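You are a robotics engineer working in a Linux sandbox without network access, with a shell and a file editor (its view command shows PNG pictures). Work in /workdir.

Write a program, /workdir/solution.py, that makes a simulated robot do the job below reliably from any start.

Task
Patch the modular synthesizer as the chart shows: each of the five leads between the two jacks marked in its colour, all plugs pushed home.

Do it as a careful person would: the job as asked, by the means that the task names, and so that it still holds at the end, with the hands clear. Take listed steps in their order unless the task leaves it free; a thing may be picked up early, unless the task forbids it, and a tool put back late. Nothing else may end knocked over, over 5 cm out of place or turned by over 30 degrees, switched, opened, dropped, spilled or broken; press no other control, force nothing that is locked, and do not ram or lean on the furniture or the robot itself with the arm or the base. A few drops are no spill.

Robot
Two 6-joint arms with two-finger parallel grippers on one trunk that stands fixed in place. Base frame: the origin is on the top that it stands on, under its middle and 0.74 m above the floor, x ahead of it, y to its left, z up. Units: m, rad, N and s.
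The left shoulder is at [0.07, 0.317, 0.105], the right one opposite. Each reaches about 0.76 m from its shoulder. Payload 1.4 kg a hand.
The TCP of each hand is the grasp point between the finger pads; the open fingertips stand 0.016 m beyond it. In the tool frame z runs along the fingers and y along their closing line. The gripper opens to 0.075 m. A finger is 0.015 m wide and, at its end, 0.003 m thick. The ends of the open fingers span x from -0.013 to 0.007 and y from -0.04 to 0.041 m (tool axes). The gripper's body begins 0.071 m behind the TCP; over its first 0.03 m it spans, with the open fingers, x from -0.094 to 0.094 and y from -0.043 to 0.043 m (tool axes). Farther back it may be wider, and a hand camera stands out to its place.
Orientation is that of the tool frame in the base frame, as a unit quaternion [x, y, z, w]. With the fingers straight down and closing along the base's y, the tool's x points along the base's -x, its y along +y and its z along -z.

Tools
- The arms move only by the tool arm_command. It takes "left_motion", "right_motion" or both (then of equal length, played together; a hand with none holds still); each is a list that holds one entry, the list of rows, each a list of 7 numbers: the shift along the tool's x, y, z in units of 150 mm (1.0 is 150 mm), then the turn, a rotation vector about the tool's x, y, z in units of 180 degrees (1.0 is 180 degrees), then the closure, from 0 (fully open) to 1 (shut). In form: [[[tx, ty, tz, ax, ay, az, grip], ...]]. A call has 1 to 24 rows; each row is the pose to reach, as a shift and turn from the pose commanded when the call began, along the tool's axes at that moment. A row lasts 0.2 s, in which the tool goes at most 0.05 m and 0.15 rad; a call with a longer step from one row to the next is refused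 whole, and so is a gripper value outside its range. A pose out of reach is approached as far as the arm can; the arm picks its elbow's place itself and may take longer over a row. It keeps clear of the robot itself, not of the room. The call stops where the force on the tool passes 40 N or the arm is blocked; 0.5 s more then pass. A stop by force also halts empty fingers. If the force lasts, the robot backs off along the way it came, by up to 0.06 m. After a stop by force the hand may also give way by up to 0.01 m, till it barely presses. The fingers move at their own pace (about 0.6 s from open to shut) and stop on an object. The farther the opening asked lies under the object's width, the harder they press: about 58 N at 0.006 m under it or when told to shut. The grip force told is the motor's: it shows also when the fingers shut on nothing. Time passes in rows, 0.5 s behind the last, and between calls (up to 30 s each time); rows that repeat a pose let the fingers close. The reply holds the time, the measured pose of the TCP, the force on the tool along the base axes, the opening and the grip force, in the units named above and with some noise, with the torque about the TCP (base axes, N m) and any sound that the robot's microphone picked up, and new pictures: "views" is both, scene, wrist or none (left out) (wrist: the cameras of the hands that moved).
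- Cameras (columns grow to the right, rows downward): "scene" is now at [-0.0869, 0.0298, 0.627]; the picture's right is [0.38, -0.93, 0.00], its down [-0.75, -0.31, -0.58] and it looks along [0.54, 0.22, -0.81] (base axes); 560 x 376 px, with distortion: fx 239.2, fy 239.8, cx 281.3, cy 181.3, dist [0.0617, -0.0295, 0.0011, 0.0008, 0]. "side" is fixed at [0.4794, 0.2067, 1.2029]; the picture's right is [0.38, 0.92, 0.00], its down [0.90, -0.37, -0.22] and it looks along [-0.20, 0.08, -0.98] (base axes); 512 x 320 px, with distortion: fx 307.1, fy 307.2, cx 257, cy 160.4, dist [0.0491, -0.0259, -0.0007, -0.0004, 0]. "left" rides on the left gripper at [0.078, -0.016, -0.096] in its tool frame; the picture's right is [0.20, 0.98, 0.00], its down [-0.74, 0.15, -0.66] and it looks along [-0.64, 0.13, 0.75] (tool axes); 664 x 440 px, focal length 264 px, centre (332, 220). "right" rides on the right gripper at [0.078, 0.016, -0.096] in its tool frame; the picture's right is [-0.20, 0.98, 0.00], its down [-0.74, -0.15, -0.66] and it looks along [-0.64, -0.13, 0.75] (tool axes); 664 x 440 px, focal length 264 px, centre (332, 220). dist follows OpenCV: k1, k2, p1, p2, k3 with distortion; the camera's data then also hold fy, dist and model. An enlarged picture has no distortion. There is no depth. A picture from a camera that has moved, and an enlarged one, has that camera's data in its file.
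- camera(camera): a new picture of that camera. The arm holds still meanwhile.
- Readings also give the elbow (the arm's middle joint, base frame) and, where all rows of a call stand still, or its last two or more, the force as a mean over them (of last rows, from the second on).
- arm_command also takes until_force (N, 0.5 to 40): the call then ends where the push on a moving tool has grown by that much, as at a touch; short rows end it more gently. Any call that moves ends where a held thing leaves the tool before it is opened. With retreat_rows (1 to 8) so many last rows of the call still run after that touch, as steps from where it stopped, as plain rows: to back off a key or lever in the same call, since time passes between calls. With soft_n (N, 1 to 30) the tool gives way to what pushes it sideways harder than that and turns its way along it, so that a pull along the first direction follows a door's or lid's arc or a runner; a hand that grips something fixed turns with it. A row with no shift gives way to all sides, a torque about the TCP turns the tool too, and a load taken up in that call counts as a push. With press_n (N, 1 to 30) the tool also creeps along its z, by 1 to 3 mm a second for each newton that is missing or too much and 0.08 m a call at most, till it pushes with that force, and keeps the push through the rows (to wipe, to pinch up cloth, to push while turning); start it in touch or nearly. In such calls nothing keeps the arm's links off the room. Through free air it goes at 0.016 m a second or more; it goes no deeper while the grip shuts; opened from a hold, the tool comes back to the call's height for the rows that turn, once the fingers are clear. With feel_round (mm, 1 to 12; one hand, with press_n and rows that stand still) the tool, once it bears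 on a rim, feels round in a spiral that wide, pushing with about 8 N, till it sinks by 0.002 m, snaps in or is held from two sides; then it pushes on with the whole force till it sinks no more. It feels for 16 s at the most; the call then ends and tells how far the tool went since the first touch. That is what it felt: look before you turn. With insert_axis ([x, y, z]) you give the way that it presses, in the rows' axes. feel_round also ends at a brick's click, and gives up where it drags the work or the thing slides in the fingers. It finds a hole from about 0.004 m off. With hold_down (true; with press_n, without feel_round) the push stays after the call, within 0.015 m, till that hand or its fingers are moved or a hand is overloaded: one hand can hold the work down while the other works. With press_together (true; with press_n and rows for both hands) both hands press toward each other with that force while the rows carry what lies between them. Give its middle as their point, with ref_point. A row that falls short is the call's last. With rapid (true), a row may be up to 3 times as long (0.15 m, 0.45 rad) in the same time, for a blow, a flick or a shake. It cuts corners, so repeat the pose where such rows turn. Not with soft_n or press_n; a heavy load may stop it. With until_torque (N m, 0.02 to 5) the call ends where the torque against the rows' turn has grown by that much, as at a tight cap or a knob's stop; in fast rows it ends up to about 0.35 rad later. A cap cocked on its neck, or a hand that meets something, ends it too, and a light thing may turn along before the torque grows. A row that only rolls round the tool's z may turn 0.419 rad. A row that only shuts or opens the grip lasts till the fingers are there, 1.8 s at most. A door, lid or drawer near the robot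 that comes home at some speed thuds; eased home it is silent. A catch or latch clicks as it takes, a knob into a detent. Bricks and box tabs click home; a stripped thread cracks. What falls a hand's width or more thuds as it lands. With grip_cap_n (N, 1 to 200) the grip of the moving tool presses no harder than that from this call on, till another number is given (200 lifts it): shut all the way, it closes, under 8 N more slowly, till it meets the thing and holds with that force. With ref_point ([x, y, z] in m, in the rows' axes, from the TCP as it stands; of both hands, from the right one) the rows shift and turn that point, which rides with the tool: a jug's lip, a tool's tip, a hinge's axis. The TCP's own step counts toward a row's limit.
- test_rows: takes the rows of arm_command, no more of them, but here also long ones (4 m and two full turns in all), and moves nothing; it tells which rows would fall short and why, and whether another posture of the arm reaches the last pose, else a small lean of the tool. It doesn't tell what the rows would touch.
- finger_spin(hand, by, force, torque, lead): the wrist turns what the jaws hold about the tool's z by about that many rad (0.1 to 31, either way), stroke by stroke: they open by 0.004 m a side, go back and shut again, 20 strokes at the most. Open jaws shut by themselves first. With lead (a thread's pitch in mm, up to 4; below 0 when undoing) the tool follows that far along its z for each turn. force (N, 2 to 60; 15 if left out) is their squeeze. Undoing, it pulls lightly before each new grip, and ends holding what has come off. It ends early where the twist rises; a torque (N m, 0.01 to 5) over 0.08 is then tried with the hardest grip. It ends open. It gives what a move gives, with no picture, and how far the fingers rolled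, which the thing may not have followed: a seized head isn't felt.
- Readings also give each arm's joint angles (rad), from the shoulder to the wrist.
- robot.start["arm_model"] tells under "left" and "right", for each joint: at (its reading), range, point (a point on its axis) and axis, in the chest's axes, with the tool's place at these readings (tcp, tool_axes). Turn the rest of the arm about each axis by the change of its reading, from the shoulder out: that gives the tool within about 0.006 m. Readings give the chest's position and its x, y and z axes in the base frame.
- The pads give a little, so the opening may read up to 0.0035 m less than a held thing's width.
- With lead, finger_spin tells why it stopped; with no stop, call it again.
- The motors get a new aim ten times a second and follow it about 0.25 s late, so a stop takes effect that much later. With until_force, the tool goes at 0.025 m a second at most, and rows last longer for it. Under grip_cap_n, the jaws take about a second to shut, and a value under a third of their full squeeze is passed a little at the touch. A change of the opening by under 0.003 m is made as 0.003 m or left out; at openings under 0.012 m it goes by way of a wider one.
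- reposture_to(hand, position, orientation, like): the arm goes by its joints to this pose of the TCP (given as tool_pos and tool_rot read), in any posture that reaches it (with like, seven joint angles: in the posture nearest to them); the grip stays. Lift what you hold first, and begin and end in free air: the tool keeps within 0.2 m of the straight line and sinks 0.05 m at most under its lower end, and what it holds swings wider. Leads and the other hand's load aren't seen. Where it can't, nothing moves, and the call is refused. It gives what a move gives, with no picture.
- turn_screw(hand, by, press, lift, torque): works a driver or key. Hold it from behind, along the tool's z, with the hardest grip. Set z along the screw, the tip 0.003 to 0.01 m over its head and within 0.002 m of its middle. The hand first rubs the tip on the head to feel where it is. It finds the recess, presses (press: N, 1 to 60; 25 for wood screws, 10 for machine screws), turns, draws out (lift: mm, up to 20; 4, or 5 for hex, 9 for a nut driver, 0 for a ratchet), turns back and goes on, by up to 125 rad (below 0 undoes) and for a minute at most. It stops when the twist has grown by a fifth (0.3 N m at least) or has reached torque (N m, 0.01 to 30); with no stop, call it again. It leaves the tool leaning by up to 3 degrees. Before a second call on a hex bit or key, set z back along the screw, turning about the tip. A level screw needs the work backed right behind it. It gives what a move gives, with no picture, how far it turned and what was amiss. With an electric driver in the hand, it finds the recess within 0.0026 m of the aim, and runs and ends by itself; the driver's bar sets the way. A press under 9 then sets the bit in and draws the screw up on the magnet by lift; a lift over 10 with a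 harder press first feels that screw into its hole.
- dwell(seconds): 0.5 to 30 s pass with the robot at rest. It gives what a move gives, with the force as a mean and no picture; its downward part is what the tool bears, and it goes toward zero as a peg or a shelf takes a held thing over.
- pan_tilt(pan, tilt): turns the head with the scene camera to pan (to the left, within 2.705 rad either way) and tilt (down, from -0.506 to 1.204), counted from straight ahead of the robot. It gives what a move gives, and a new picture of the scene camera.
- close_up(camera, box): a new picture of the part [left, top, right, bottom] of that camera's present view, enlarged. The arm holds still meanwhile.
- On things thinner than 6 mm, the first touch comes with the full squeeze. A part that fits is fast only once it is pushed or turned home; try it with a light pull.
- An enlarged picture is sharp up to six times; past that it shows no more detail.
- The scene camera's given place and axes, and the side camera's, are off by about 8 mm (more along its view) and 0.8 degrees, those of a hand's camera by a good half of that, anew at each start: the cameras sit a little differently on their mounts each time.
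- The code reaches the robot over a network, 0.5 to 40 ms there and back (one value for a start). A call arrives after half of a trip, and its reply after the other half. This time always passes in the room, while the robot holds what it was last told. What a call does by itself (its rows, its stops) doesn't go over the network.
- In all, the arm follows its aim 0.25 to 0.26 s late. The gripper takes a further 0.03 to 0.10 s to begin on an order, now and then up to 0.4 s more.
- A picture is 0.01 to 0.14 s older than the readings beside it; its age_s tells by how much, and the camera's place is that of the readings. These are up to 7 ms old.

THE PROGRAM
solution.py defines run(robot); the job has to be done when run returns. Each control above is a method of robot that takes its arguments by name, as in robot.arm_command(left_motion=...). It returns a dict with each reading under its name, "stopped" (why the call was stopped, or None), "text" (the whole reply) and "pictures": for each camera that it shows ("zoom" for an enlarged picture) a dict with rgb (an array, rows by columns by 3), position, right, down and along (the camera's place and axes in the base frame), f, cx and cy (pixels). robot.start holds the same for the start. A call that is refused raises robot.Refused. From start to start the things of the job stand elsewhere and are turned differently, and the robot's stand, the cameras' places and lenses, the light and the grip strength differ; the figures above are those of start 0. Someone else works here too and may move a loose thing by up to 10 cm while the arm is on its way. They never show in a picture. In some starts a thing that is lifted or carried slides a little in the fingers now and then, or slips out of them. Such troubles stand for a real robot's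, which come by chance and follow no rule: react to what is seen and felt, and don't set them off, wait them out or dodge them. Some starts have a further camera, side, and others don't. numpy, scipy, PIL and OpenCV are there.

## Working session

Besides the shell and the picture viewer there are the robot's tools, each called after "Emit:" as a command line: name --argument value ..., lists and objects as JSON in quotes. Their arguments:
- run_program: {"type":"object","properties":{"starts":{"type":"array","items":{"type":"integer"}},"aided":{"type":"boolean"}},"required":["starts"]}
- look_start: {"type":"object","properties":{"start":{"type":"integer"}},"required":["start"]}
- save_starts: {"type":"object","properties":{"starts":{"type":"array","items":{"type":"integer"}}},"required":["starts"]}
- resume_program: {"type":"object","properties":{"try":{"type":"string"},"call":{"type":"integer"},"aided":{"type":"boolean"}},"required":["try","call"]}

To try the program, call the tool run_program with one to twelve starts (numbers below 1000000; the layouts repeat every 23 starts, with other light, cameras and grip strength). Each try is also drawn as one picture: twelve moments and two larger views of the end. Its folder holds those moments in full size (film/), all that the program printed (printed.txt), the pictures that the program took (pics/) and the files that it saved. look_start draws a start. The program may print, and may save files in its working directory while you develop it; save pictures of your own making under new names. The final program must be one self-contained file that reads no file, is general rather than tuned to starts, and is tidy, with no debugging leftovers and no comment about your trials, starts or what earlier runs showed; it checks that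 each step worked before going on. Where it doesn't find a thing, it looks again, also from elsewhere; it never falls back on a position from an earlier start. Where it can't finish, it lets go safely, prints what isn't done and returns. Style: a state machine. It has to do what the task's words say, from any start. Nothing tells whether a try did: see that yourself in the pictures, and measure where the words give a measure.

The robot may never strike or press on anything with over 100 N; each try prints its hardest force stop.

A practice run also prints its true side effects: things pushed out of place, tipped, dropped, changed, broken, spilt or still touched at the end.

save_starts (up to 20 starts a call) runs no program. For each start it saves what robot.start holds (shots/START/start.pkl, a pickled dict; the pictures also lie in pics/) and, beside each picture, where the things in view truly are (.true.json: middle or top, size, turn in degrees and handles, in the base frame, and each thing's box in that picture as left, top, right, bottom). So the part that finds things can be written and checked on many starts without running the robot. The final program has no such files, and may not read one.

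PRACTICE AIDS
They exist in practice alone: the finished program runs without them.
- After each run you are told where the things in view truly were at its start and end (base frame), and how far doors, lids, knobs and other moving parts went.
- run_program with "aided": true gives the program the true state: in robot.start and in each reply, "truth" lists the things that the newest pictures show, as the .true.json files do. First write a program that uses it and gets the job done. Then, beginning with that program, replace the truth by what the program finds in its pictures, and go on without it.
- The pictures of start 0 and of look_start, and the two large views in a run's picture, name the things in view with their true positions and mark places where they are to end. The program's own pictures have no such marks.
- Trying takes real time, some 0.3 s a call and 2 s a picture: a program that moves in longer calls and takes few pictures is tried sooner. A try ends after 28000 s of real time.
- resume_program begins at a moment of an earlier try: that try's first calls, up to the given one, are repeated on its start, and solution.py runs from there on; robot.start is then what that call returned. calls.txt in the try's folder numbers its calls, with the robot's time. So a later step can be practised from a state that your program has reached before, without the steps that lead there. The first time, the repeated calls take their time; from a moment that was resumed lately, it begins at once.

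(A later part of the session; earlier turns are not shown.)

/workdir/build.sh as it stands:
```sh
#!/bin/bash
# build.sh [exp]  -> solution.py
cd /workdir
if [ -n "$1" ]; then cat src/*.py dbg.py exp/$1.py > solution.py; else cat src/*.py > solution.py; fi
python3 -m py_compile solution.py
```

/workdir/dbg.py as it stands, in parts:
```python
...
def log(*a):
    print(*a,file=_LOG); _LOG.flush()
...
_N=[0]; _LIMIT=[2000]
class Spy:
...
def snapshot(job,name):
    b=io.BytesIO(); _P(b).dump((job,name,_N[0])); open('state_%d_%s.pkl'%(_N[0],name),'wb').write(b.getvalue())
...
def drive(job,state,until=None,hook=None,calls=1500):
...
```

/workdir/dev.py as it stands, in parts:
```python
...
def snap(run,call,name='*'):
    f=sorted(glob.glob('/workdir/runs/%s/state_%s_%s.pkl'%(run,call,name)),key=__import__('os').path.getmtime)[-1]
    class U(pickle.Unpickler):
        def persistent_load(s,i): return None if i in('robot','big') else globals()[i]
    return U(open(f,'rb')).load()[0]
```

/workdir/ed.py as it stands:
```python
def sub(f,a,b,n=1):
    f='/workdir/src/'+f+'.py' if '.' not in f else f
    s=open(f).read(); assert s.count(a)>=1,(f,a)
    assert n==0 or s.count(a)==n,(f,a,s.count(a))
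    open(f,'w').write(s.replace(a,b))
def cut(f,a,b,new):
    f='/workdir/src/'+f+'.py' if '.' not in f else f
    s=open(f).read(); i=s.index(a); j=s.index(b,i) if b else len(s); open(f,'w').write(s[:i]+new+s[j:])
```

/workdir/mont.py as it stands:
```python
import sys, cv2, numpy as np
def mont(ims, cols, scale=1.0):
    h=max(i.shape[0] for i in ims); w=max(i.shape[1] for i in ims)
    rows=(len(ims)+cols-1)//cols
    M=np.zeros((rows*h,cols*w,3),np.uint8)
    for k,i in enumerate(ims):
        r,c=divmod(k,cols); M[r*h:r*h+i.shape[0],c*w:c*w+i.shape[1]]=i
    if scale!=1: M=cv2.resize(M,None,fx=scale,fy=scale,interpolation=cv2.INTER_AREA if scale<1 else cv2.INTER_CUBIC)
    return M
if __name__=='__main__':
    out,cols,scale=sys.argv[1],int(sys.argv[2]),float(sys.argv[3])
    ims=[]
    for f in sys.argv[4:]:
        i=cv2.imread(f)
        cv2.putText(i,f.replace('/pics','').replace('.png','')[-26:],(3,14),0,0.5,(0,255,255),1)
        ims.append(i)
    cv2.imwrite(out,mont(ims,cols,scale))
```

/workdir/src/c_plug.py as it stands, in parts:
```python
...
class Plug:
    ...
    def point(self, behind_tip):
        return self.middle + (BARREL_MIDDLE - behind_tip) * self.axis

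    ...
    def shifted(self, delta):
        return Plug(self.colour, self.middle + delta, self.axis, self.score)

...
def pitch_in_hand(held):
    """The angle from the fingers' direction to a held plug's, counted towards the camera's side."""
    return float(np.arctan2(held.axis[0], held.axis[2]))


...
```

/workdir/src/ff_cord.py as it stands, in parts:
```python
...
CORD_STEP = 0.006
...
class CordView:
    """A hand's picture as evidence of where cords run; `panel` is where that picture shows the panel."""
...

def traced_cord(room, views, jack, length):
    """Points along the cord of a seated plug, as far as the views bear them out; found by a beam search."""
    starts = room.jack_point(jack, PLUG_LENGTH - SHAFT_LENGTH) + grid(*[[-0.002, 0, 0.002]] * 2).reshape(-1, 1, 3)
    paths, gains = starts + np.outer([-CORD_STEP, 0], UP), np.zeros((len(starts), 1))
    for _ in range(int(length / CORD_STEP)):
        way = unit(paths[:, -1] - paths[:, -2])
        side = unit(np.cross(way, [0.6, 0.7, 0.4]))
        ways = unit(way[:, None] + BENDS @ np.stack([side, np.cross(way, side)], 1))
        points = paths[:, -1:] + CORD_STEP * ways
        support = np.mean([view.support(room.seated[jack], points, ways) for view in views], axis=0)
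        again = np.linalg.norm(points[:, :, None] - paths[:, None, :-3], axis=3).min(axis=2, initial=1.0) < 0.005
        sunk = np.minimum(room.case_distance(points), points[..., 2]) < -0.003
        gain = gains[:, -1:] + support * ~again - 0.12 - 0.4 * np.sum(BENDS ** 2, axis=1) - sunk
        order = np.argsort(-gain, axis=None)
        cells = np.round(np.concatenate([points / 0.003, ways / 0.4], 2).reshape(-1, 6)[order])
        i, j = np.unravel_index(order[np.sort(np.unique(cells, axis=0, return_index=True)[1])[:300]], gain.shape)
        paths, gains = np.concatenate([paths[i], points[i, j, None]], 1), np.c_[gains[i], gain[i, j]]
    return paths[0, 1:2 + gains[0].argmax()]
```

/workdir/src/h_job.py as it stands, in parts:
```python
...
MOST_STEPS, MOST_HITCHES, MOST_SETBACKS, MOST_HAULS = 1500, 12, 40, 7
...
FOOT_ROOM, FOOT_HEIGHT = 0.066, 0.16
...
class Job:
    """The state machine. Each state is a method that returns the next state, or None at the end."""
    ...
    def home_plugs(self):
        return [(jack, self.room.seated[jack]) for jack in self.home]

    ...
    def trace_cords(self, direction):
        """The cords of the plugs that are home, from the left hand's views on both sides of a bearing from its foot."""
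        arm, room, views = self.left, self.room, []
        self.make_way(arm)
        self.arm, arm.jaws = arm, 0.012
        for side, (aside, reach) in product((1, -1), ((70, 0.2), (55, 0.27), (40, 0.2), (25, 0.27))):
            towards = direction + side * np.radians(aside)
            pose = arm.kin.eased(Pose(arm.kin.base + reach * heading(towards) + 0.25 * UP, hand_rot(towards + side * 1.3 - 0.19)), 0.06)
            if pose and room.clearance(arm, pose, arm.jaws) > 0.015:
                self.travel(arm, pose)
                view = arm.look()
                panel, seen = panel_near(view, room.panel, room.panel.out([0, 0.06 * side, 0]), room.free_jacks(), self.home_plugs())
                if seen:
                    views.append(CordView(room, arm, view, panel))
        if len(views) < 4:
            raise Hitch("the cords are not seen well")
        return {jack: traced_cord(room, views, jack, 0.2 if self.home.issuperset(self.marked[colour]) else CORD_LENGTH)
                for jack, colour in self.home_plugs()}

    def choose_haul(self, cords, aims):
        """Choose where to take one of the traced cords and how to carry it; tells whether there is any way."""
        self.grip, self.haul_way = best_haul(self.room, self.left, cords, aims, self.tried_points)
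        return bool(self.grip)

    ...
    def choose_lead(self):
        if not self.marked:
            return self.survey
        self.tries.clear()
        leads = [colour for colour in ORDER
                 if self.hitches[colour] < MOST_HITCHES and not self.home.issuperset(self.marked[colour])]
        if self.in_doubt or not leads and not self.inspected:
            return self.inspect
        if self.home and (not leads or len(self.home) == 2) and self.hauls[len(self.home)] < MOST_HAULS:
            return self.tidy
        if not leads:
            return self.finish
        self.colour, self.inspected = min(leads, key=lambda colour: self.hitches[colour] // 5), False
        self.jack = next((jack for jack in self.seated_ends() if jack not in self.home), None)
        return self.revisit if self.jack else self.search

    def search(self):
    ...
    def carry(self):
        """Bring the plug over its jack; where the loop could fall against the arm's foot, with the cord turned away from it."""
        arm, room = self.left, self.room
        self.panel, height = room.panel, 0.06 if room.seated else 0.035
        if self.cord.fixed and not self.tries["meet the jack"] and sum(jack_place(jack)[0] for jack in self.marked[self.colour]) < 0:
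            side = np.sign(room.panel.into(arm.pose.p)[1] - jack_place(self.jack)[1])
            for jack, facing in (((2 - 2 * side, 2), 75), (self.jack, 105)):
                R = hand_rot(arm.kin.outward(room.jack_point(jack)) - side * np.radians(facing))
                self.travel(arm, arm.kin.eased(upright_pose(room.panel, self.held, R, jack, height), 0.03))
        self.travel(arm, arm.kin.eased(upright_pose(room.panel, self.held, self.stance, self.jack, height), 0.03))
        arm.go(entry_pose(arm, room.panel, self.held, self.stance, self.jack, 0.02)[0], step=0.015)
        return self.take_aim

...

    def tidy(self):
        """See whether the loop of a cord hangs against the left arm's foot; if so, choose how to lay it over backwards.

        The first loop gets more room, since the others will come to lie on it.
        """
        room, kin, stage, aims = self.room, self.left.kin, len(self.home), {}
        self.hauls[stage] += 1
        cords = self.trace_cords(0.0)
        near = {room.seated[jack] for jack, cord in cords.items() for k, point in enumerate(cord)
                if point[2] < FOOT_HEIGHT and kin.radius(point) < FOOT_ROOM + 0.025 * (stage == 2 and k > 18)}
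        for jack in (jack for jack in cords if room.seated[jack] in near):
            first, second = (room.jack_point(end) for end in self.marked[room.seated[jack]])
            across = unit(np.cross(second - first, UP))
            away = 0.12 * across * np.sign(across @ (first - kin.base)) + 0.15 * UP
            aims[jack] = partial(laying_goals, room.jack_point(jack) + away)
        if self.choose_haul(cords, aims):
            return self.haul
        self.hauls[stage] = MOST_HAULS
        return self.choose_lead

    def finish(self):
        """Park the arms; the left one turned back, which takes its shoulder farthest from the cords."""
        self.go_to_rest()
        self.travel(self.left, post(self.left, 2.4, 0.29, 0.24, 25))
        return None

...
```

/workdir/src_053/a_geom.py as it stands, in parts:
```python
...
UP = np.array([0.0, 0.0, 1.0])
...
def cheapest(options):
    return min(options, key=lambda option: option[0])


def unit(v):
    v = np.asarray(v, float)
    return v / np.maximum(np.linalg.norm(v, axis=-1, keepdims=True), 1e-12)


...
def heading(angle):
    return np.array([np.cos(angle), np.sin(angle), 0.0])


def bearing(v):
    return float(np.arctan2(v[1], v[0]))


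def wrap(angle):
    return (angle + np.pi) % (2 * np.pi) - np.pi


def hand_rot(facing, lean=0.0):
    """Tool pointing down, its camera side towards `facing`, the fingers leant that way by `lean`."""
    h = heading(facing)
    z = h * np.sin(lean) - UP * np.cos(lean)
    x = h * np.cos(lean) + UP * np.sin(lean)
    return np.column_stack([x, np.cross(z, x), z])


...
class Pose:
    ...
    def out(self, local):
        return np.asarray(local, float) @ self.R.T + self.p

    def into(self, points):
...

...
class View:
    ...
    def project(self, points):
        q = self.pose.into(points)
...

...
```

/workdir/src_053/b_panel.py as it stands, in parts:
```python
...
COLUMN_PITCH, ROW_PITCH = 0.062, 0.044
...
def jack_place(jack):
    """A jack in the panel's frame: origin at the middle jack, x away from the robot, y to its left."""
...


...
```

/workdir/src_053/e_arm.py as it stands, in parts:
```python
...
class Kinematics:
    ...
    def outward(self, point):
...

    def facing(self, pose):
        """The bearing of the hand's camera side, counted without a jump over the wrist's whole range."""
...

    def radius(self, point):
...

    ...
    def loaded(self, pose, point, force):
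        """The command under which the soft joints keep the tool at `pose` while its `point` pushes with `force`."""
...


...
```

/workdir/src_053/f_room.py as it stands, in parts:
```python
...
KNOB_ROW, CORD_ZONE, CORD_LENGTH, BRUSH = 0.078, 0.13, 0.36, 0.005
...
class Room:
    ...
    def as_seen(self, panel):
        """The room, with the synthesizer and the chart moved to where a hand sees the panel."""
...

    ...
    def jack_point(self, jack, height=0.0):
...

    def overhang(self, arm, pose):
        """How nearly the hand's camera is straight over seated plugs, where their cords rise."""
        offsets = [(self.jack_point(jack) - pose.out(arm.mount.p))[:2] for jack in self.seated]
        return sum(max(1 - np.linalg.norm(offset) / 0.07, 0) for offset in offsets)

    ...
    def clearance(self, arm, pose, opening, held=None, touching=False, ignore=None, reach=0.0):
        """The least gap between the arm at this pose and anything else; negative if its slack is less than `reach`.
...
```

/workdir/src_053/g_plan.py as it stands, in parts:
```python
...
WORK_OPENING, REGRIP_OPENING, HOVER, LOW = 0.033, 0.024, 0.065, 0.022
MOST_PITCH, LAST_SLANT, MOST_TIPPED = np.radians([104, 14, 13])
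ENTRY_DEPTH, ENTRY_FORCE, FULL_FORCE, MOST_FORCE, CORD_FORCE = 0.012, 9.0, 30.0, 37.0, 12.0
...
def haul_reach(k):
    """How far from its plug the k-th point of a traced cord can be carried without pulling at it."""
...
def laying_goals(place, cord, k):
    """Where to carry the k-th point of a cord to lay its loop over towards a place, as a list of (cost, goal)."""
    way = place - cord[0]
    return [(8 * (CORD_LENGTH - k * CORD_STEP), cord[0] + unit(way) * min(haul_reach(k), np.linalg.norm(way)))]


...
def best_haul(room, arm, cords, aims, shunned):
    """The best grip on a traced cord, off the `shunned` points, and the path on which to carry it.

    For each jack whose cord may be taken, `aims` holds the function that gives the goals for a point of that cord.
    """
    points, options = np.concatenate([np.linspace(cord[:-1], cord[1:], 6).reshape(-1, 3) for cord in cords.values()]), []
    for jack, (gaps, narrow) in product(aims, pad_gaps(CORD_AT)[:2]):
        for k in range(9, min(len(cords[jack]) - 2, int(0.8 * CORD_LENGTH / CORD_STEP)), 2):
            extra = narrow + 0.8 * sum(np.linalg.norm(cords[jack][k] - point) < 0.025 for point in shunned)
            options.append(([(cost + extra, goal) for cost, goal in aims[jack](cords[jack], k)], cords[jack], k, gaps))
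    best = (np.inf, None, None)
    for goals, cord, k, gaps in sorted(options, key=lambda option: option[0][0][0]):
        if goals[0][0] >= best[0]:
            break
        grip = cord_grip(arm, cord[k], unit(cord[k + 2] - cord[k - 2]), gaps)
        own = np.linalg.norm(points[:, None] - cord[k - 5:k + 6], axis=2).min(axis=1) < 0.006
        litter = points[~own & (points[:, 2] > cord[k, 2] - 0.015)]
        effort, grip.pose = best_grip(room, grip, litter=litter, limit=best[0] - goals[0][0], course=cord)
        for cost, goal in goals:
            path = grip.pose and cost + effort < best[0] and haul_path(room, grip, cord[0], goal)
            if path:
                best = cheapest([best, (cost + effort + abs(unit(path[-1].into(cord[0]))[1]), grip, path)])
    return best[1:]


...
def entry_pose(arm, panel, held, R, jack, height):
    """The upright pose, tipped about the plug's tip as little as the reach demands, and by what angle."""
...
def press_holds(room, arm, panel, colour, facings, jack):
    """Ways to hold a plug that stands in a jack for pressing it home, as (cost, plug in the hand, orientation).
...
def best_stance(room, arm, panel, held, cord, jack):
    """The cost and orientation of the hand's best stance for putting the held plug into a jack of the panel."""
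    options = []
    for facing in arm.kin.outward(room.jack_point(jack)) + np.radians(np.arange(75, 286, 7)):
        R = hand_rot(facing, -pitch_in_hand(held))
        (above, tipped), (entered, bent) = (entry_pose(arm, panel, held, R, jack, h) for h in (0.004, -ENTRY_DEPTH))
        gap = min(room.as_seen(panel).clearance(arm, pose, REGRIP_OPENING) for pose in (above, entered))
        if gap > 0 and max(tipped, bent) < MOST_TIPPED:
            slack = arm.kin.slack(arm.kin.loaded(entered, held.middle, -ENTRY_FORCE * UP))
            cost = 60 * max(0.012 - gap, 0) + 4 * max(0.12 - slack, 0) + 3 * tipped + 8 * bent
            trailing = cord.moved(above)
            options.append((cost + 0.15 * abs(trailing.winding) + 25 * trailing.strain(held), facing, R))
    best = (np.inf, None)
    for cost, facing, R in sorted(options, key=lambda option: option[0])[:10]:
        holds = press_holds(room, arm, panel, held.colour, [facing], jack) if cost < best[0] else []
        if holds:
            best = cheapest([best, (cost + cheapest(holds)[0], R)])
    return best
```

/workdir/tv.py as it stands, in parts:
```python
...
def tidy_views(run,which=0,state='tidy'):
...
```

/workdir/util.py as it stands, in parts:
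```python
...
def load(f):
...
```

View /workdir/runs/054_start116/film.png

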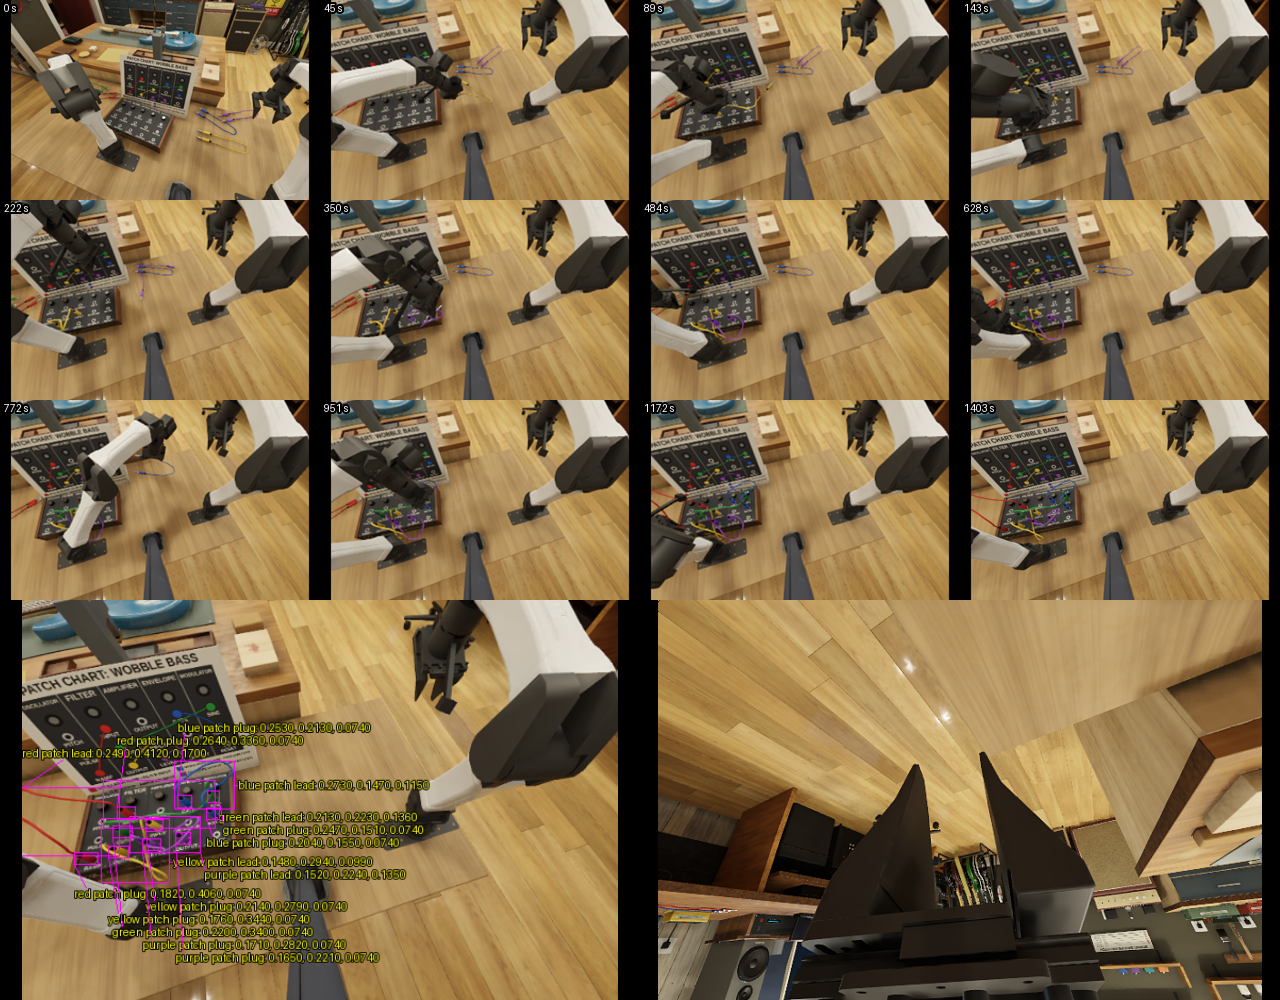

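```bash
cd /workdir; cat t73.py | head -20; cat > t83.py <<'E'
from dev import *
import re
front={102,109,94,95,96,115,116,124,126,130,135,137}
rows=[]
for d in sorted(glob.glob('runs/054_*')+glob.glob('runs/048_*')+glob.glob('runs/055_*')):
    run=d[5:]; s=int(run.split('start')[1]); L=open(d+'/log.txt').read().split('\n== ')
    idx=[i for i,b in enumerate(L) if b.startswith('withdraw yellow')]
    def last(name,i): return [b for b in L[:i] if b.startswith(name)][-1]
    job=snap(run,last('take_aim',idx[1]).split()[3],'take_aim'); j0=snap(run,last('carry',idx[1]).split()[3],'carry'); jw=snap(run,L[idx[1]].split()[3],'withdraw')
    kin=job.left.kin; room=job.room; out=kin.outward(room.jack_point((1,2)))
    fs=sorted(glob.glob(d+'/cords_*.pkl'),key=lambda f:int(f.split('_')[-1][:-4])); txt=''
    for f in fs:
        c=pickle.load(open(f,'rb'))
        if (1,2) in c and (2,1) in c:
            P=np.r_[c[(1,2)],c[(2,1)]]; mid=(room.jack_point((1,2))+room.jack_point((2,1)))/2
            far=P[np.argmax(np.linalg.norm((P-mid)[:,:2],axis=1))]
            txt='rmin %.3f far %.3f at %d z%.2f (foot at %d %.3f) n%d'%(min(kin.radius(p) for p in P),np.linalg.norm((far-mid)[:2]),np.degrees(bearing(far-mid))%360,far[2],np.degrees(bearing(kin.base-mid))%360,kin.radius(mid),len(P)); break
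    rows.append((np.degrees(kin.facing(job.left.aim)),'%s %s r%.3f out%d w0 %d stance %d (bearing %d, at end %d) w%d %s'%(run,'F' if s in front else 'b',kin.radius(room.jack_point((1,2))),np.degrees(out),np.degrees(j0.cord.winding),np.degrees(kin.facing(job.left.aim)-out),np.degrees(kin.facing(job.left.aim)),np.degrees(kin.facing(jw.left.aim)),np.degrees(job.cord.winding),txt)))
for r in sorted(rows): print(r[1])
E
python3 t83.py
```

```text
from tv import *
ims=[]
for run in sys.argv[1:]:
    run=run.split('/')[-1]
    if not any(b.startswith('tidy') for b in open('runs/%s/log.txt'%run).read().split('\n== ')): continue
    job,out=tidy_views(run,0); room=job.room; arm=job.left
    views=[CordView(room,arm,v,p) for v,p in out]
    cords={j:traced_cord(room,views,j,0.2) for j,c in job.home_plugs() if c=='yellow'}
    print(run,len(views),*['%s n%d r%.3f'%(k,len(c),min(arm.kin.radius(p)+(p[2]>FOOT_HEIGHT) for p in c)) for k,c in cords.items()],'ends apart %.3f'%min(np.linalg.norm(a-b) for a in cords[(1,2)][-8:] for b in cords[(2,1)][-8:]))
    v=views[-3].view; im=v.rgb.copy()
    for c,col in zip(cords.values(),((0,255,255),(255,0,255))):
        for u in v.project(c): cv2.circle(im,(int(u[0]),int(u[1])),2,col,-1)
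    im=im[100:400,330:664,::-1].copy(); cv2.putText(im,run[-7:],(3,22),0,0.7,(0,255,255),2); ims.append(im)
cv2.imwrite('v/a.png',mont(ims,6,0.95))
048_start100 b r0.142 out30 w0 146 stance 24 (bearing 55, at end 165) w-5 rmin 0.142 far 0.041 at 307 z0.12 (foot at 196 0.151) n10
048_start95 F r0.123 out-17 w0 136 stance 124 (bearing 106, at end 106) w153 rmin 0.057 far 0.103 at 165 z0.12 (foot at 154 0.155) n44
055_start95 F r0.123 out-17 w0 127 stance 124 (bearing 106, at end 106) w153 rmin 0.040 far 0.128 at 171 z0.15 (foot at 154 0.156) n68
048_start94 F r0.116 out-16 w0 134 stance 123 (bearing 107, at end 107) w156 rmin 0.082 far 0.079 at 183 z0.08 (foot at 153 0.147) n37
055_start94 F r0.116 out-16 w0 127 stance 123 (bearing 107, at end 107) w155 rmin 0.081 far 0.081 at 180 z0.08 (foot at 154 0.147) n68
054_start137 F r0.123 out-15 w0 139 stance 123 (bearing 108, at end 108) w172 rmin 0.123 far 0.041 at 118 z0.13 (foot at 155 0.153) n8
055_start137 F r0.123 out-15 w0 135 stance 124 (bearing 108, at end 108) w167 rmin 0.053 far 0.110 at 168 z0.08 (foot at 155 0.153) n58
055_start130 F r0.124 out14 w0 132 stance 124 (bearing 138, at end 138) w195 rmin 0.077 far 0.066 at 179 z0.13 (foot at 180 0.143) n68
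054_start130 F r0.122 out15 w0 118 stance 124 (bearing 139, at end 140) w182 rmin 0.083 far 0.084 at 215 z0.09 (foot at 181 0.140) n34
048_start105 b r0.125 out15 w0 139 stance 124 (bearing 139, at end 140) w196 rmin 0.108 far 0.079 at 278 z0.11 (foot at 181 0.143) n8
055_start116 F r0.122 out19 w0 132 stance 124 (bearing 143, at end 151) w201 rmin 0.034 far 0.115 at 169 z0.16 (foot at 182 0.134) n48
054_start116 F r0.122 out19 w0 139 stance 124 (bearing 143, at end 143) w208 rmin 0.042 far 0.105 at 197 z0.06 (foot at 183 0.134) n33
055_start115 F r0.131 out38 w0 145 stance 116 (bearing 155, at end 155) w216 rmin 0.030 far 0.112 at 190 z0.19 (foot at 201 0.134) n62
054_start115 F r0.131 out38 w0 136 stance 117 (bearing 155, at end 155) w207 rmin 0.072 far 0.113 at 169 z0.10 (foot at 201 0.134) n43
048_start109 F r0.143 out39 w0 149 stance 116 (bearing 156, at end 157) w218 rmin 0.061 far 0.099 at 181 z0.07 (foot at 204 0.142) n64
055_start109 F r0.142 out40 w0 142 stance 116 (bearing 157, at end 157) w219 rmin 0.048 far 0.115 at 185 z0.16 (foot at 204 0.141) n52
048_start111 b r0.101 out-22 w0 139 stance 207 (bearing 185, at end 185) w233 rmin 0.101 far 0.039 at 309 z0.11 (foot at 150 0.136) n6
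048_start99 b r0.103 out-22 w0 138 stance 207 (bearing 185, at end 186) w238 rmin 0.094 far 0.075 at 34 z0.10 (foot at 148 0.136) n67
054_start122 b r0.099 out-21 w0 134 stance 207 (bearing 186, at end 186) w236 rmin 0.084 far 0.101 at 45 z0.11 (foot at 149 0.133) n54
055_start135 F r0.098 out-11 w0 135 stance 208 (bearing 196, at end 197) w252 rmin 0.082 far 0.100 at 58 z0.08 (foot at 158 0.130) n68
054_start135 F r0.098 out-11 w0 133 stance 208 (bearing 197, at end 197) w256 rmin 0.099 far 0.114 at 224 z0.07 (foot at 158 0.129) n35
054_start127 b r0.113 out-8 w0 134 stance 208 (bearing 199, at end 199) w263 rmin 0.095 far 0.105 at 59 z0.08 (foot at 159 0.142) n64
055_start96 F r0.104 out-4 w0 124 stance 207 (bearing 203, at end 203) w255 rmin 0.093 far 0.114 at 239 z0.09 (foot at 163 0.133) n68
048_start96 F r0.104 out-4 w0 133 stance 207 (bearing 203, at end 203) w258 rmin 0.107 far 0.040 at 311 z0.12 (foot at 163 0.133) n8
055_start102 F r0.101 out-1 w0 149 stance 207 (bearing 206, at end 207) w275 rmin 0.059 far 0.119 at 193 z0.16 (foot at 166 0.129) n57
048_start102 F r0.101 out-1 w0 148 stance 207 (bearing 206, at end 207) w271 rmin 0.052 far 0.123 at 191 z0.16 (foot at 166 0.129) n68
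054_start131 b r0.114 out14 w0 125 stance 207 (bearing 222, at end 222) w275 rmin 0.099 far 0.061 at 130 z0.12 (foot at 179 0.132) n53
054_start126 F r0.103 out16 w0 122 stance 207 (bearing 224, at end 223) w275 rmin 0.101 far 0.043 at 127 z0.11 (foot at 179 0.124) n5
055_start126 F r0.103 out16 w0 133 stance 208 (bearing 224, at end 224) w285 rmin 0.073 far 0.104 at 216 z0.20 (foot at 179 0.123) n68
054_start133 b r0.119 out18 w0 125 stance 207 (bearing 226, at end 227) w275 rmin 0.112 far 0.042 at 132 z0.13 (foot at 182 0.134) n8
054_start124 F r0.112 out19 w0 131 stance 207 (bearing 227, at end 227) w284 rmin 0.053 far 0.113 at 214 z0.09 (foot at 183 0.130) n52
055_start124 F r0.112 out19 w0 131 stance 207 (bearing 227, at end 227) w284 rmin 0.051 far 0.123 at 209 z0.18 (foot at 183 0.130) n68
048_start106 b r0.099 out21 w0 131 stance 207 (bearing 229, at end 229) w-86 rmin 0.082 far 0.098 at 74 z0.08 (foot at 182 0.116) n33
048_start98 b r0.107 out21 w0 132 stance 208 (bearing 229, at end 229) w280 rmin 0.084 far 0.092 at 101 z0.08 (foot at 184 0.124) n31
054_start136 b r0.110 out22 w0 133 stance 207 (bearing 230, at end 230) w286 rmin 0.091 far 0.105 at 62 z0.09 (foot at 185 0.124) n64
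048_start97 b r0.122 out29 w0 132 stance 208 (bearing 237, at end 237) w284 rmin 0.120 far 0.040 at 302 z0.11 (foot at 192 0.131) n7
```

```bash
cd /workdir; for d in runs/048_* runs/054_*; do echo -n "${d#runs/} "; grep "^      cords" $d/log.txt | tail -1 | grep -oE "[ypgbr]\([0-9], [0-9]\) n[0-9]+ r0\.0[0-9]+" | tr '\n' ' '; echo; done; grep -h "touched" runs/038_*/printed.txt | head; cat > t84.py <<'E'
from dev import *
for d in sorted(glob.glob('runs/054_*')+glob.glob('runs/048_*')):
    run=d[5:]; L=open(d+'/log.txt').read().split('\n== ')
    idx=[i for i,b in enumerate(L) if b.startswith('withdraw yellow')]
    j=snap(run,[b for b in L[:idx[1]] if b.startswith('carry')][-1].split()[3],'carry'); arm,room,kin=j.left,j.room,j.left.kin; jack=j.jack
    panel=room.panel.shifted(-0.008*heading(kin.outward(room.jack_point(jack)))); out=[]
    for f in np.arange(194,286,14):
        facing=kin.outward(room.jack_point(jack))+np.radians(f); held=j.held
        R = hand_rot(facing, -pitch_in_hand(held))
        (above, tipped), (entered, bent) = (entry_pose(arm, panel, held, R, jack, h) for h in (0.004, -ENTRY_DEPTH))
        gap = min(room.as_seen(panel).clearance(arm, pose, REGRIP_OPENING) for pose in (above, entered))
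        if gap > 0 and max(tipped, bent) < MOST_TIPPED:
            slack = arm.kin.slack(arm.kin.loaded(entered, held.middle, -ENTRY_FORCE * UP))
            cost = 60 * max(0.012 - gap, 0) + 4 * max(0.12 - slack, 0) + 3 * tipped + 8 * bent
            holds = press_holds(room, arm, panel, held.colour, [facing], jack)
            out.append('%d:%.2f+%.2f'%(f,cost,cheapest(holds)[0] if holds else 9))
    print(run,'r%.3f'%kin.radius(room.jack_point(jack)),*out)
E
python3 t84.py
```

```text
048_start100 
048_start102 y(1, 2) n30 r0.093 
048_start105 
048_start106 y(1, 2) n31 r0.082 b(3, 0) n34 r0.093 p(2, 2) n34 r0.098 p(3, 2) n34 r0.085 b(4, 1) n34 r0.093 
048_start109 y(2, 1) n34 r0.092 p(2, 2) n34 r0.088 
048_start111 y(1, 2) n3 r0.099 r(0, 2) n34 r0.092 p(2, 2) n34 r0.092 
048_start94 y(1, 2) n34 r0.082 
048_start95 
048_start96 y(1, 2) n34 r0.063 
048_start97 p(2, 2) n34 r0.081 
048_start98 y(1, 2) n30 r0.084 b(3, 0) n34 r0.084 p(2, 2) n34 r0.075 b(4, 1) n34 r0.085 
048_start99 y(1, 2) n33 r0.094 
054_start115 y(1, 2) n23 r0.072 y(2, 1) n20 r0.079 r(0, 2) n34 r0.097 p(2, 2) n34 r0.086 r(1, 0) n34 r0.096 
054_start116 y(2, 1) n25 r0.047 p(2, 2) n34 r0.090 p(3, 2) n34 r0.090 
054_start122 y(1, 2) n30 r0.084 r(0, 2) n27 r0.095 
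054_start124 y(1, 2) n27 r0.066 y(2, 1) n28 r0.052 
054_start126 
054_start127 y(1, 2) n30 r0.095 
054_start130 y(2, 1) n29 r0.083 
054_start131 y(1, 2) n19 r0.099 y(2, 1) n34 r0.099 p(2, 2) n32 r0.099 p(3, 2) n33 r0.099 
054_start133 
054_start135 y(1, 2) n4 r0.099 
054_start136 y(1, 2) n30 r0.091 r(0, 2) n34 r0.077 r(1, 0) n34 r0.079 
054_start137 
048_start100 r0.204 194:0.00+0.02 208:0.00+0.00 222:0.00+0.00 236:0.00+0.03 250:0.16+0.06 264:0.13+0.05 278:0.00+0.00
048_start102 r0.101 194:0.21+0.53 208:0.13+0.25 222:0.30+0.39 236:0.61+0.44 250:1.07+0.67
048_start105 r0.125 194:0.07+0.13 208:0.00+0.00 222:0.00+0.00 236:0.05+0.06 250:0.26+0.20 264:0.51+0.36 278:0.76+0.61
048_start106 r0.099 194:0.62+0.55 208:0.64+0.32 222:0.91+0.42
048_start109 r0.143 194:0.00+0.05 208:0.00+0.00 222:0.00+0.00 236:0.00+0.00 250:0.00+0.06 264:0.00+0.11 278:0.06+0.37
048_start111 r0.101 194:0.23+0.52 208:0.15+0.25 222:0.31+0.38 236:0.62+0.43 250:1.08+0.66
048_start94 r0.116 194:0.00+0.22 208:0.00+0.06 222:0.00+0.08 236:0.00+0.21 250:0.09+0.32 264:0.44+0.61
048_start95 r0.123 194:0.00+0.16 208:0.00+0.00 222:0.00+0.06 236:0.00+0.06 250:0.00+0.23 264:0.20+0.40 278:0.67+0.65
048_start96 r0.104 194:0.00+0.51 208:0.00+0.17 222:0.00+0.25 236:0.05+0.41 250:0.50+0.59
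048_start97 r0.122 194:0.04+0.16 208:0.00+0.00 222:0.05+0.06 236:0.19+0.06 250:0.37+0.24 264:0.57+0.40 278:0.82+0.66
048_start98 r0.107 194:0.05+0.43 208:0.00+0.13 222:0.00+0.17 236:0.16+0.36 250:0.45+0.54 264:1.03+0.80
048_start99 r0.103 194:0.16+0.52 208:0.00+0.19 222:0.17+0.29 236:0.40+0.42 250:0.87+0.60
054_start115 r0.131 194:0.00+0.06 208:0.00+0.00 222:0.00+0.00 236:0.00+0.06 250:0.00+0.13 264:0.04+0.29 278:0.37+0.53
054_start116 r0.122 194:0.00+0.16 208:0.00+0.00 222:0.00+0.06 236:0.00+0.06 250:0.00+0.23 264:0.25+0.40 278:0.85+0.66
054_start122 r0.099 194:0.31+0.54 208:0.44+0.30 222:0.68+0.41 236:0.97+0.45
054_start124 r0.112 194:0.00+0.26 208:0.00+0.07 222:0.00+0.11 236:0.08+0.31 250:0.35+0.40 264:0.70+0.64
054_start126 r0.103 194:0.07+0.51 208:0.00+0.19 222:0.00+0.30 236:0.19+0.42 250:0.55+0.60
054_start127 r0.113 194:0.00+0.23 208:0.00+0.06 222:0.00+0.10 236:0.00+0.29 250:0.27+0.35 264:0.64+0.63
054_start130 r0.122 194:0.00+0.16 208:0.00+0.00 222:0.00+0.06 236:0.00+0.06 250:0.00+0.24 264:0.28+0.41 278:0.88+0.68
054_start131 r0.114 194:0.00+0.23 208:0.00+0.06 222:0.00+0.10 236:0.07+0.29 250:0.34+0.35 264:0.70+0.63
054_start133 r0.119 194:0.08+0.19 208:0.00+0.00 222:0.00+0.06 236:0.14+0.09 250:0.39+0.28 264:0.73+0.49 278:1.22+0.80
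054_start135 r0.098 194:0.09+0.56 208:0.05+0.35 222:0.21+0.43 236:0.78+0.49
054_start136 r0.110 194:0.16+0.34 208:0.16+0.09 222:0.29+0.13 236:0.46+0.33 250:0.76+0.50 264:1.19+0.67
054_start137 r0.123 194:0.00+0.16 208:0.00+0.00 222:0.00+0.06 236:0.00+0.06 250:0.00+0.24 264:0.13+0.40 278:0.88+0.66
```

```bash
cd /workdir; cat > t85.py <<'E'
from dev import *
for col in ('purple','red'):
  for d in sorted(glob.glob('runs/054_*')+glob.glob('runs/048_*')):
    run=d[5:]; L=open(d+'/log.txt').read().split('\n== ')
    idx=[i for i,b in enumerate(L) if b.startswith('withdraw '+col)]
    if len(idx)<2: continue
    j=snap(run,[b for b in L[:idx[1]] if b.startswith('take_aim')][-1].split()[3],'take_aim'); arm,room,kin=j.left,j.room,j.left.kin; jack=j.jack
    p=room.jack_point(jack); out=kin.outward(p)
    print(col,run[4:],jack,'r%.3f mid %.3f'%(kin.radius(p),kin.radius((p+j.cord.end)/2)),'side %d'%np.sign(wrap(kin.outward(j.cord.end)-out)),'stance %d w%d'%(np.degrees(kin.facing(arm.aim)-out),np.degrees(j.cord.winding)))
E
python3 t85.py
```

```text
purple start100 (2, 2) r0.126 mid 0.128 side -1 stance 117 w-145
purple start102 (2, 2) r0.126 mid 0.147 side -1 stance 117 w-190
purple start105 (2, 2) r0.125 mid 0.135 side -1 stance 117 w-169
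purple start106 (2, 2) r0.098 mid 0.111 side -1 stance 208 w-67
purple start109 (2, 2) r0.110 mid 0.103 side -1 stance 222 w-20
purple start111 (2, 2) r0.140 mid 0.165 side -1 stance 116 w-200
purple start94 (2, 2) r0.145 mid 0.167 side -1 stance 117 w-191
purple start95 (2, 2) r0.153 mid 0.175 side -1 stance 109 w-198
purple start96 (2, 2) r0.130 mid 0.151 side -1 stance 117 w-187
purple start97 (2, 2) r0.104 mid 0.109 side -1 stance 207 w-62
purple start98 (2, 2) r0.106 mid 0.118 side -1 stance 207 w-68
purple start99 (2, 2) r0.137 mid 0.161 side -1 stance 124 w-199
purple start115 (2, 2) r0.102 mid 0.100 side -1 stance 229 w-26
purple start116 (2, 2) r0.110 mid 0.117 side -1 stance 116 w-160
purple start122 (2, 2) r0.137 mid 0.161 side -1 stance 123 w-191
purple start124 (2, 2) r0.112 mid 0.124 side -1 stance 207 w-71
purple start126 (2, 2) r0.108 mid 0.124 side -1 stance 208 w-69
purple start127 (2, 2) r0.133 mid 0.153 side -1 stance 116 w-183
purple start130 (2, 2) r0.123 mid 0.134 side -1 stance 124 w-157
purple start131 (2, 2) r0.114 mid 0.127 side -1 stance 116 w-168
purple start133 (2, 2) r0.113 mid 0.122 side -1 stance 116 w-169
purple start135 (2, 2) r0.130 mid 0.152 side -1 stance 229 w-71
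purple start136 (2, 2) r0.103 mid 0.113 side -1 stance 200 w-72
purple start137 (2, 2) r0.150 mid 0.170 side -1 stance 110 w-203
red start100 (0, 2) r0.180 mid 0.195 side -1 stance 278 w-3
red start102 (0, 2) r0.109 mid 0.140 side -1 stance 215 w-79
red start105 (0, 2) r0.118 mid 0.154 side -1 stance 208 w-77
red start106 (0, 2) r0.130 mid 0.150 side -1 stance 229 w-44
red start109 (0, 2) r0.193 mid 0.198 side -1 stance 278 w7
red start111 (0, 2) r0.092 mid 0.135 side -1 stance 208 w-97
red start94 (0, 2) r0.116 mid 0.156 side -1 stance 214 w-94
red start95 (0, 2) r0.116 mid 0.158 side -1 stance 215 w-100
red start96 (0, 2) r0.117 mid 0.151 side -1 stance 222 w-77
red start97 (0, 2) r0.161 mid 0.175 side -1 stance 257 w-21
red start98 (0, 2) r0.141 mid 0.161 side -1 stance 242 w-38
red start115 (0, 2) r0.175 mid 0.182 side -1 stance 271 w0
red start116 (0, 2) r0.160 mid 0.175 side -1 stance 257 w-63
red start122 (0, 2) r0.094 mid 0.136 side -1 stance 208 w-94
red start124 (0, 2) r0.142 mid 0.164 side -1 stance 243 w-37
red start126 (0, 2) r0.130 mid 0.154 side -1 stance 229 w-57
red start127 (0, 2) r0.120 mid 0.155 side -1 stance 236 w-65
red start130 (0, 2) r0.155 mid 0.178 side -1 stance 257 w-22
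red start131 (0, 2) r0.143 mid 0.166 side -1 stance 243 w-42
red start133 (0, 2) r0.149 mid 0.169 side -1 stance 250 w-32
red start135 (0, 2) r0.104 mid 0.141 side -1 stance 215 w-89
red start136 (0, 2) r0.143 mid 0.161 side -1 stance 243 w-37
red start137 (0, 2) r0.125 mid 0.164 side -1 stance 222 w-69
```

```bash
cd /workdir; cat > e3.py <<'E'
exec(open('/workdir/ed.py').read())
sub('g_plan','''    """The cost and orientation of the hand's best stance for putting the held plug into a jack of the panel."""
    options = []
''','''    """The cost and orientation of the hand's best stance for putting the held plug into a jack of the panel.

    A loop that could fall against the arm's foot is wound round the far finger, from where it falls backwards.
    """
    options, winding = [], FAR_WINDING * room.loop_side(cord, jack)
''')
sub('g_plan','0.15 * abs(trailing.winding) + 25','0.15 * abs(trailing.winding - winding) + 25')
sub('g_plan','MOST_PITCH, LAST_SLANT, MOST_TIPPED = np.radians([104, 14, 13])','MOST_PITCH, LAST_SLANT, MOST_TIPPED, FAR_WINDING = np.radians([104, 14, 13, 280])')
sub('f_room','''    def overhang(self''','''    def loop_side(self, cord, jack):
        """If a cord's loop to this jack stands in front of the middle row: 1 if it comes from the right, else -1. Otherwise 0."""
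        end, place = self.panel.into(cord.end), jack_place(jack)
        return np.sign(place[1] - end[1]) if cord.fixed and end[0] + place[0] < -ROW_PITCH / 2 else 0

    def overhang(self''')
sub('h_job','''        if self.cord.fixed and not self.tries["meet the jack"] and sum(jack_place(jack)[0] for jack in self.marked[self.colour]) < 0:
''','''        if room.loop_side(self.cord, self.jack) and not self.tries["meet the jack"]:
''')
# final tidy only
sub('h_job','''        if self.home and (not leads or len(self.home) == 2) and self.hauls[len(self.home)] < MOST_HAULS:
            return self.tidy
        if not leads:
            return self.finish
''','''        if not leads:
            return self.tidy if self.home and self.hauls["tidy"] < MOST_HAULS else self.finish
''')
cut('h_job','    def tidy(self):','    def finish(self):','''    def tidy(self):
        """See whether the loop of a cord hangs against the left arm's foot; if so, choose how to lay it over backwards."""
        room, kin, aims = self.room, self.left.kin, {}
        self.hauls["tidy"] += 1
        cords = self.trace_cords(0.0)
        near = {room.seated[jack] for jack, cord in cords.items() for point in cord
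                if point[2] < FOOT_HEIGHT and kin.radius(point) < FOOT_ROOM}
        for jack in (jack for jack in cords if room.seated[jack] in near):
            first, second = (room.jack_point(end) for end in self.marked[room.seated[jack]])
            across = unit(np.cross(second - first, UP))
            away = 0.12 * across * np.sign(across @ (first - kin.base)) + 0.15 * UP
            aims[jack] = partial(laying_goals, room.jack_point(jack) + away)
        return self.haul if self.choose_haul(cords, aims) else self.finish

''')
# crossings
sub('ff_cord','''def traced_cord(room, views, jack, length):
    """Points along the cord of a seated plug, as far as the views bear them out; found by a beam search."""
''','''def traced_cord(room, views, jack, length, taken):
    """Points along the cord of a seated plug, as far as the views bear them out; found by a beam search.

    What the views show at the `taken` points belongs to something else.
    """
''')
sub('ff_cord','''        again = np.linalg.norm(points[:, :, None] - paths[:, None, :-3], axis=3).min(axis=2, initial=1.0) < 0.005
''','''        again = (np.linalg.norm(points[:, :, None] - paths[:, None, :-3], axis=3).min(axis=2, initial=1.0) < 0.005) \\
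            | (np.linalg.norm(points[:, :, None] - taken, axis=3).min(axis=2, initial=1.0) < 0.01)
''')
open('/workdir/src/ff_cord.py','a').write('''

def traced_cords(room, views, jacks):
    """The cords of the plugs in these jacks; a loop is traced from both ends, each keeping off the other's root."""
    cords, nothing = {}, np.zeros((0, 3))
    for jack in jacks:
        other = next((other for other in jacks if other != jack and room.seated[other] == room.seated[jack]), None)
        if other is None:
            cords[jack] = traced_cord(room, views, jack, CORD_LENGTH, nothing)
        else:
            root = traced_cord(room, views, other, 0.06, nothing)
            cords[jack] = traced_cord(room, views, jack, 0.2, np.r_[np.linspace(room.jack_point(other), root[0], 8), root])
    return cords
''')
sub('h_job','''        return {jack: traced_cord(room, views, jack, 0.2 if self.home.issuperset(self.marked[colour]) else CORD_LENGTH)
                for jack, colour in self.home_plugs()}
''','''        return traced_cords(room, views, self.home)
''')
sub('g_plan','''    way = place - cord[0]
    return [(8 * (CORD_LENGTH - k * CORD_STEP), cord[0] + unit(way) * min(haul_reach(k), np.linalg.norm(way)))]
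''','''    way, reach = place - cord[0], haul_reach(min(k, 0.87 * CORD_LENGTH / CORD_STEP - k))
    return [(9 * (CORD_LENGTH - reach), cord[0] + unit(way) * min(reach, np.linalg.norm(way)))]
''')
sub('g_plan','''    For each jack whose cord may be taken, `aims` holds the function that gives the goals for a point of that cord.
''','''    For each jack whose cord may be taken, `aims` holds the function that gives the goals for a point of that cord.
    A point that another trace reaches sooner is not taken, since it may have less slack than it seems to.
''')
sub('g_plan','''            extra = narrow + 0.8 * sum(np.linalg.norm(cords[jack][k] - point) < 0.025 for point in shunned)
            options.append(([(cost + extra, goal) for cost, goal in aims[jack](cords[jack], k)], cords[jack], k, gaps))
''','''            sooner = np.concatenate([cord[:k - 5] for cord in cords.values()])
            if np.linalg.norm(sooner - cords[jack][k], axis=1).min() > 0.012:
                extra = narrow + 0.8 * sum(np.linalg.norm(cords[jack][k] - point) < 0.025 for point in shunned)
                options.append(([(cost + extra, goal) for cost, goal in aims[jack](cords[jack], k)], cords[jack], k, gaps))
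''')
E
python3 e3.py && ./build.sh && cat > t86.py <<'E'
from tv import *
ims=[]
for a in sys.argv[1:]:
    run,n=a.split(':'); job,out=tidy_views(run,int(n)); room=job.room; arm=job.left
    views=[CordView(room,arm,v,p) for v,p in out]; t=time.time()
    cords=traced_cords(room,views,[j for j,c in job.home_plugs() if c=='yellow'])
    print(a,len(views),*['%s n%d r%.3f'%(k,len(c),min(arm.kin.radius(p) for p in c)) for k,c in cords.items()],'ends apart %.3f'%min(np.linalg.norm(a-b) for a in cords[(1,2)][-8:] for b in cords[(2,1)][-8:]),'%.1fs'%(time.time()-t))
    for k in (1,-3):
        v=views[k].view; im=v.rgb.copy()
        for (j,c),col in zip(sorted(cords.items()),((0,255,255),(255,0,255))):
            for u in v.project(c): cv2.circle(im,(int(u[0]),int(u[1])),1,col,-1)
        im=(im[90:440,0:330] if k>0 else im[60:410,334:664])[...,::-1].copy(); cv2.putText(im,a[9:],(3,22),0,0.7,(0,0,255),2); ims.append(im)
cv2.imwrite('v/a.png',mont(ims,6,0.95))
E
python3 t86.py 055_start130:0 055_start95:1 048_start95:0 054_start116:0 054_start115:0 054_start124:0
```

```text
055_start130:0 8 (1, 2) n33 r0.077 (2, 1) n28 r0.055 ends apart 0.064 2.6s
055_start95:1 8 (1, 2) n28 r0.103 (2, 1) n28 r0.055 ends apart 0.062 2.6s
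048_start95:0 8 (1, 2) n34 r0.048 (2, 1) n28 r0.047 ends apart 0.040 2.4s
054_start116:0 8 (1, 2) n27 r0.059 (2, 1) n28 r0.043 ends apart 0.028 2.5s
054_start115:0 8 (1, 2) n23 r0.069 (2, 1) n27 r0.062 ends apart 0.048 2.5s
054_start124:0 8 (1, 2) n27 r0.069 (2, 1) n30 r0.055 ends apart 0.021 2.7s
```

View /workdir/v/a.png

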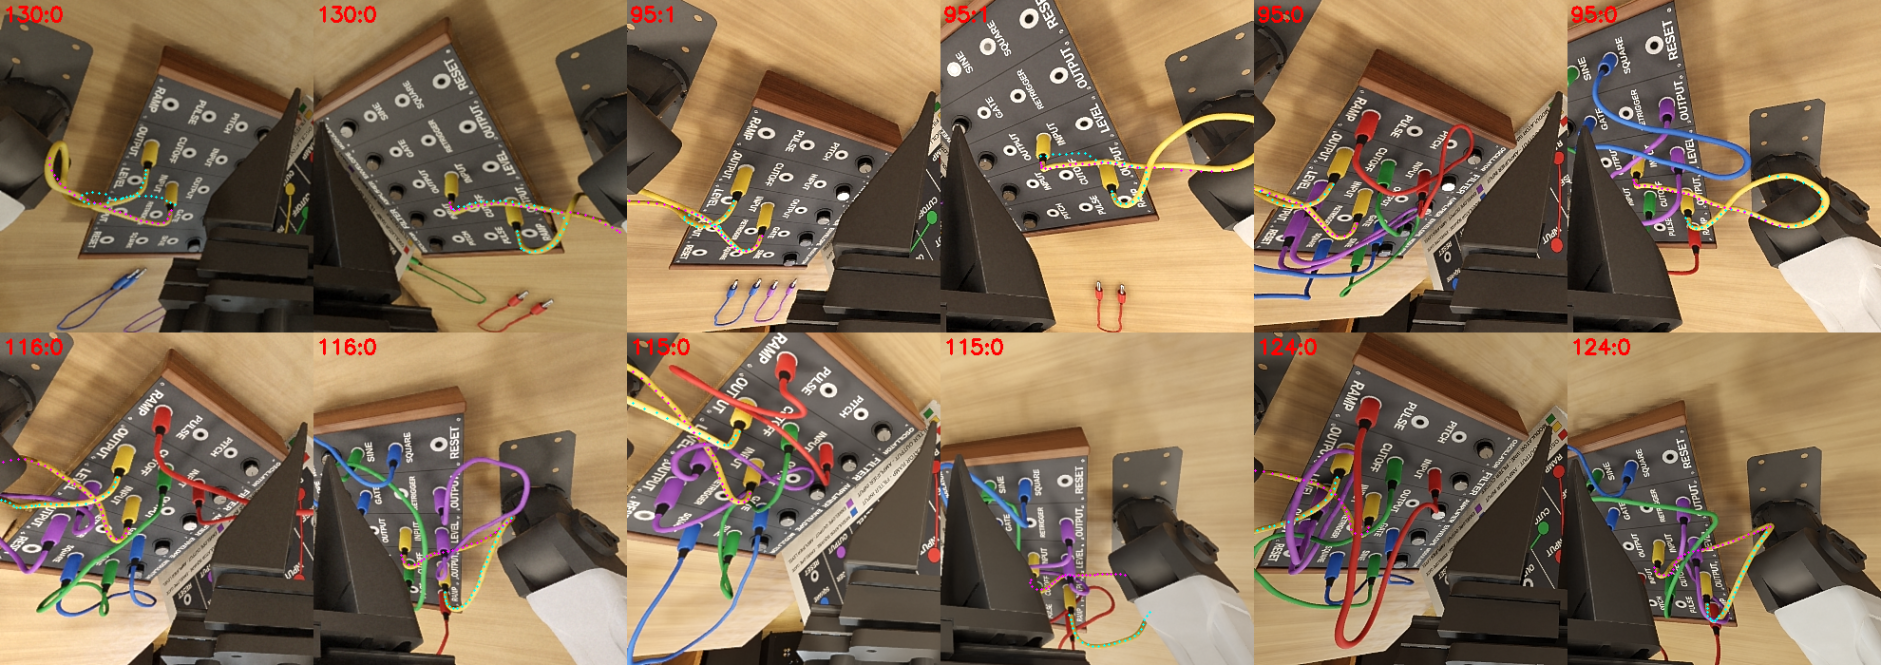

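```bash
cd /workdir; python3 - <<'E'
exec(open('/workdir/ed.py').read())
sub('g_plan','axis=1).min() > 0.012:\n                extra','axis=1).min() > 0.018:\n                extra')
E
cat > exp/yel.py <<'E'
def run(robot):
    job=Job(Spy(robot)); drive(job,job.survey,hook=peek,until=lambda j,n: len(j.home)>=2 and n=='lift_clear' or sum(j.hitches.values())>=4,calls=330)
    if len(job.home)==2:
        log('== tidy yellow call',_N[0]); snapshot(job,'tidy'); job.trace_cords(0.0)
E
./build.sh yel
```

```text
(no output)
```

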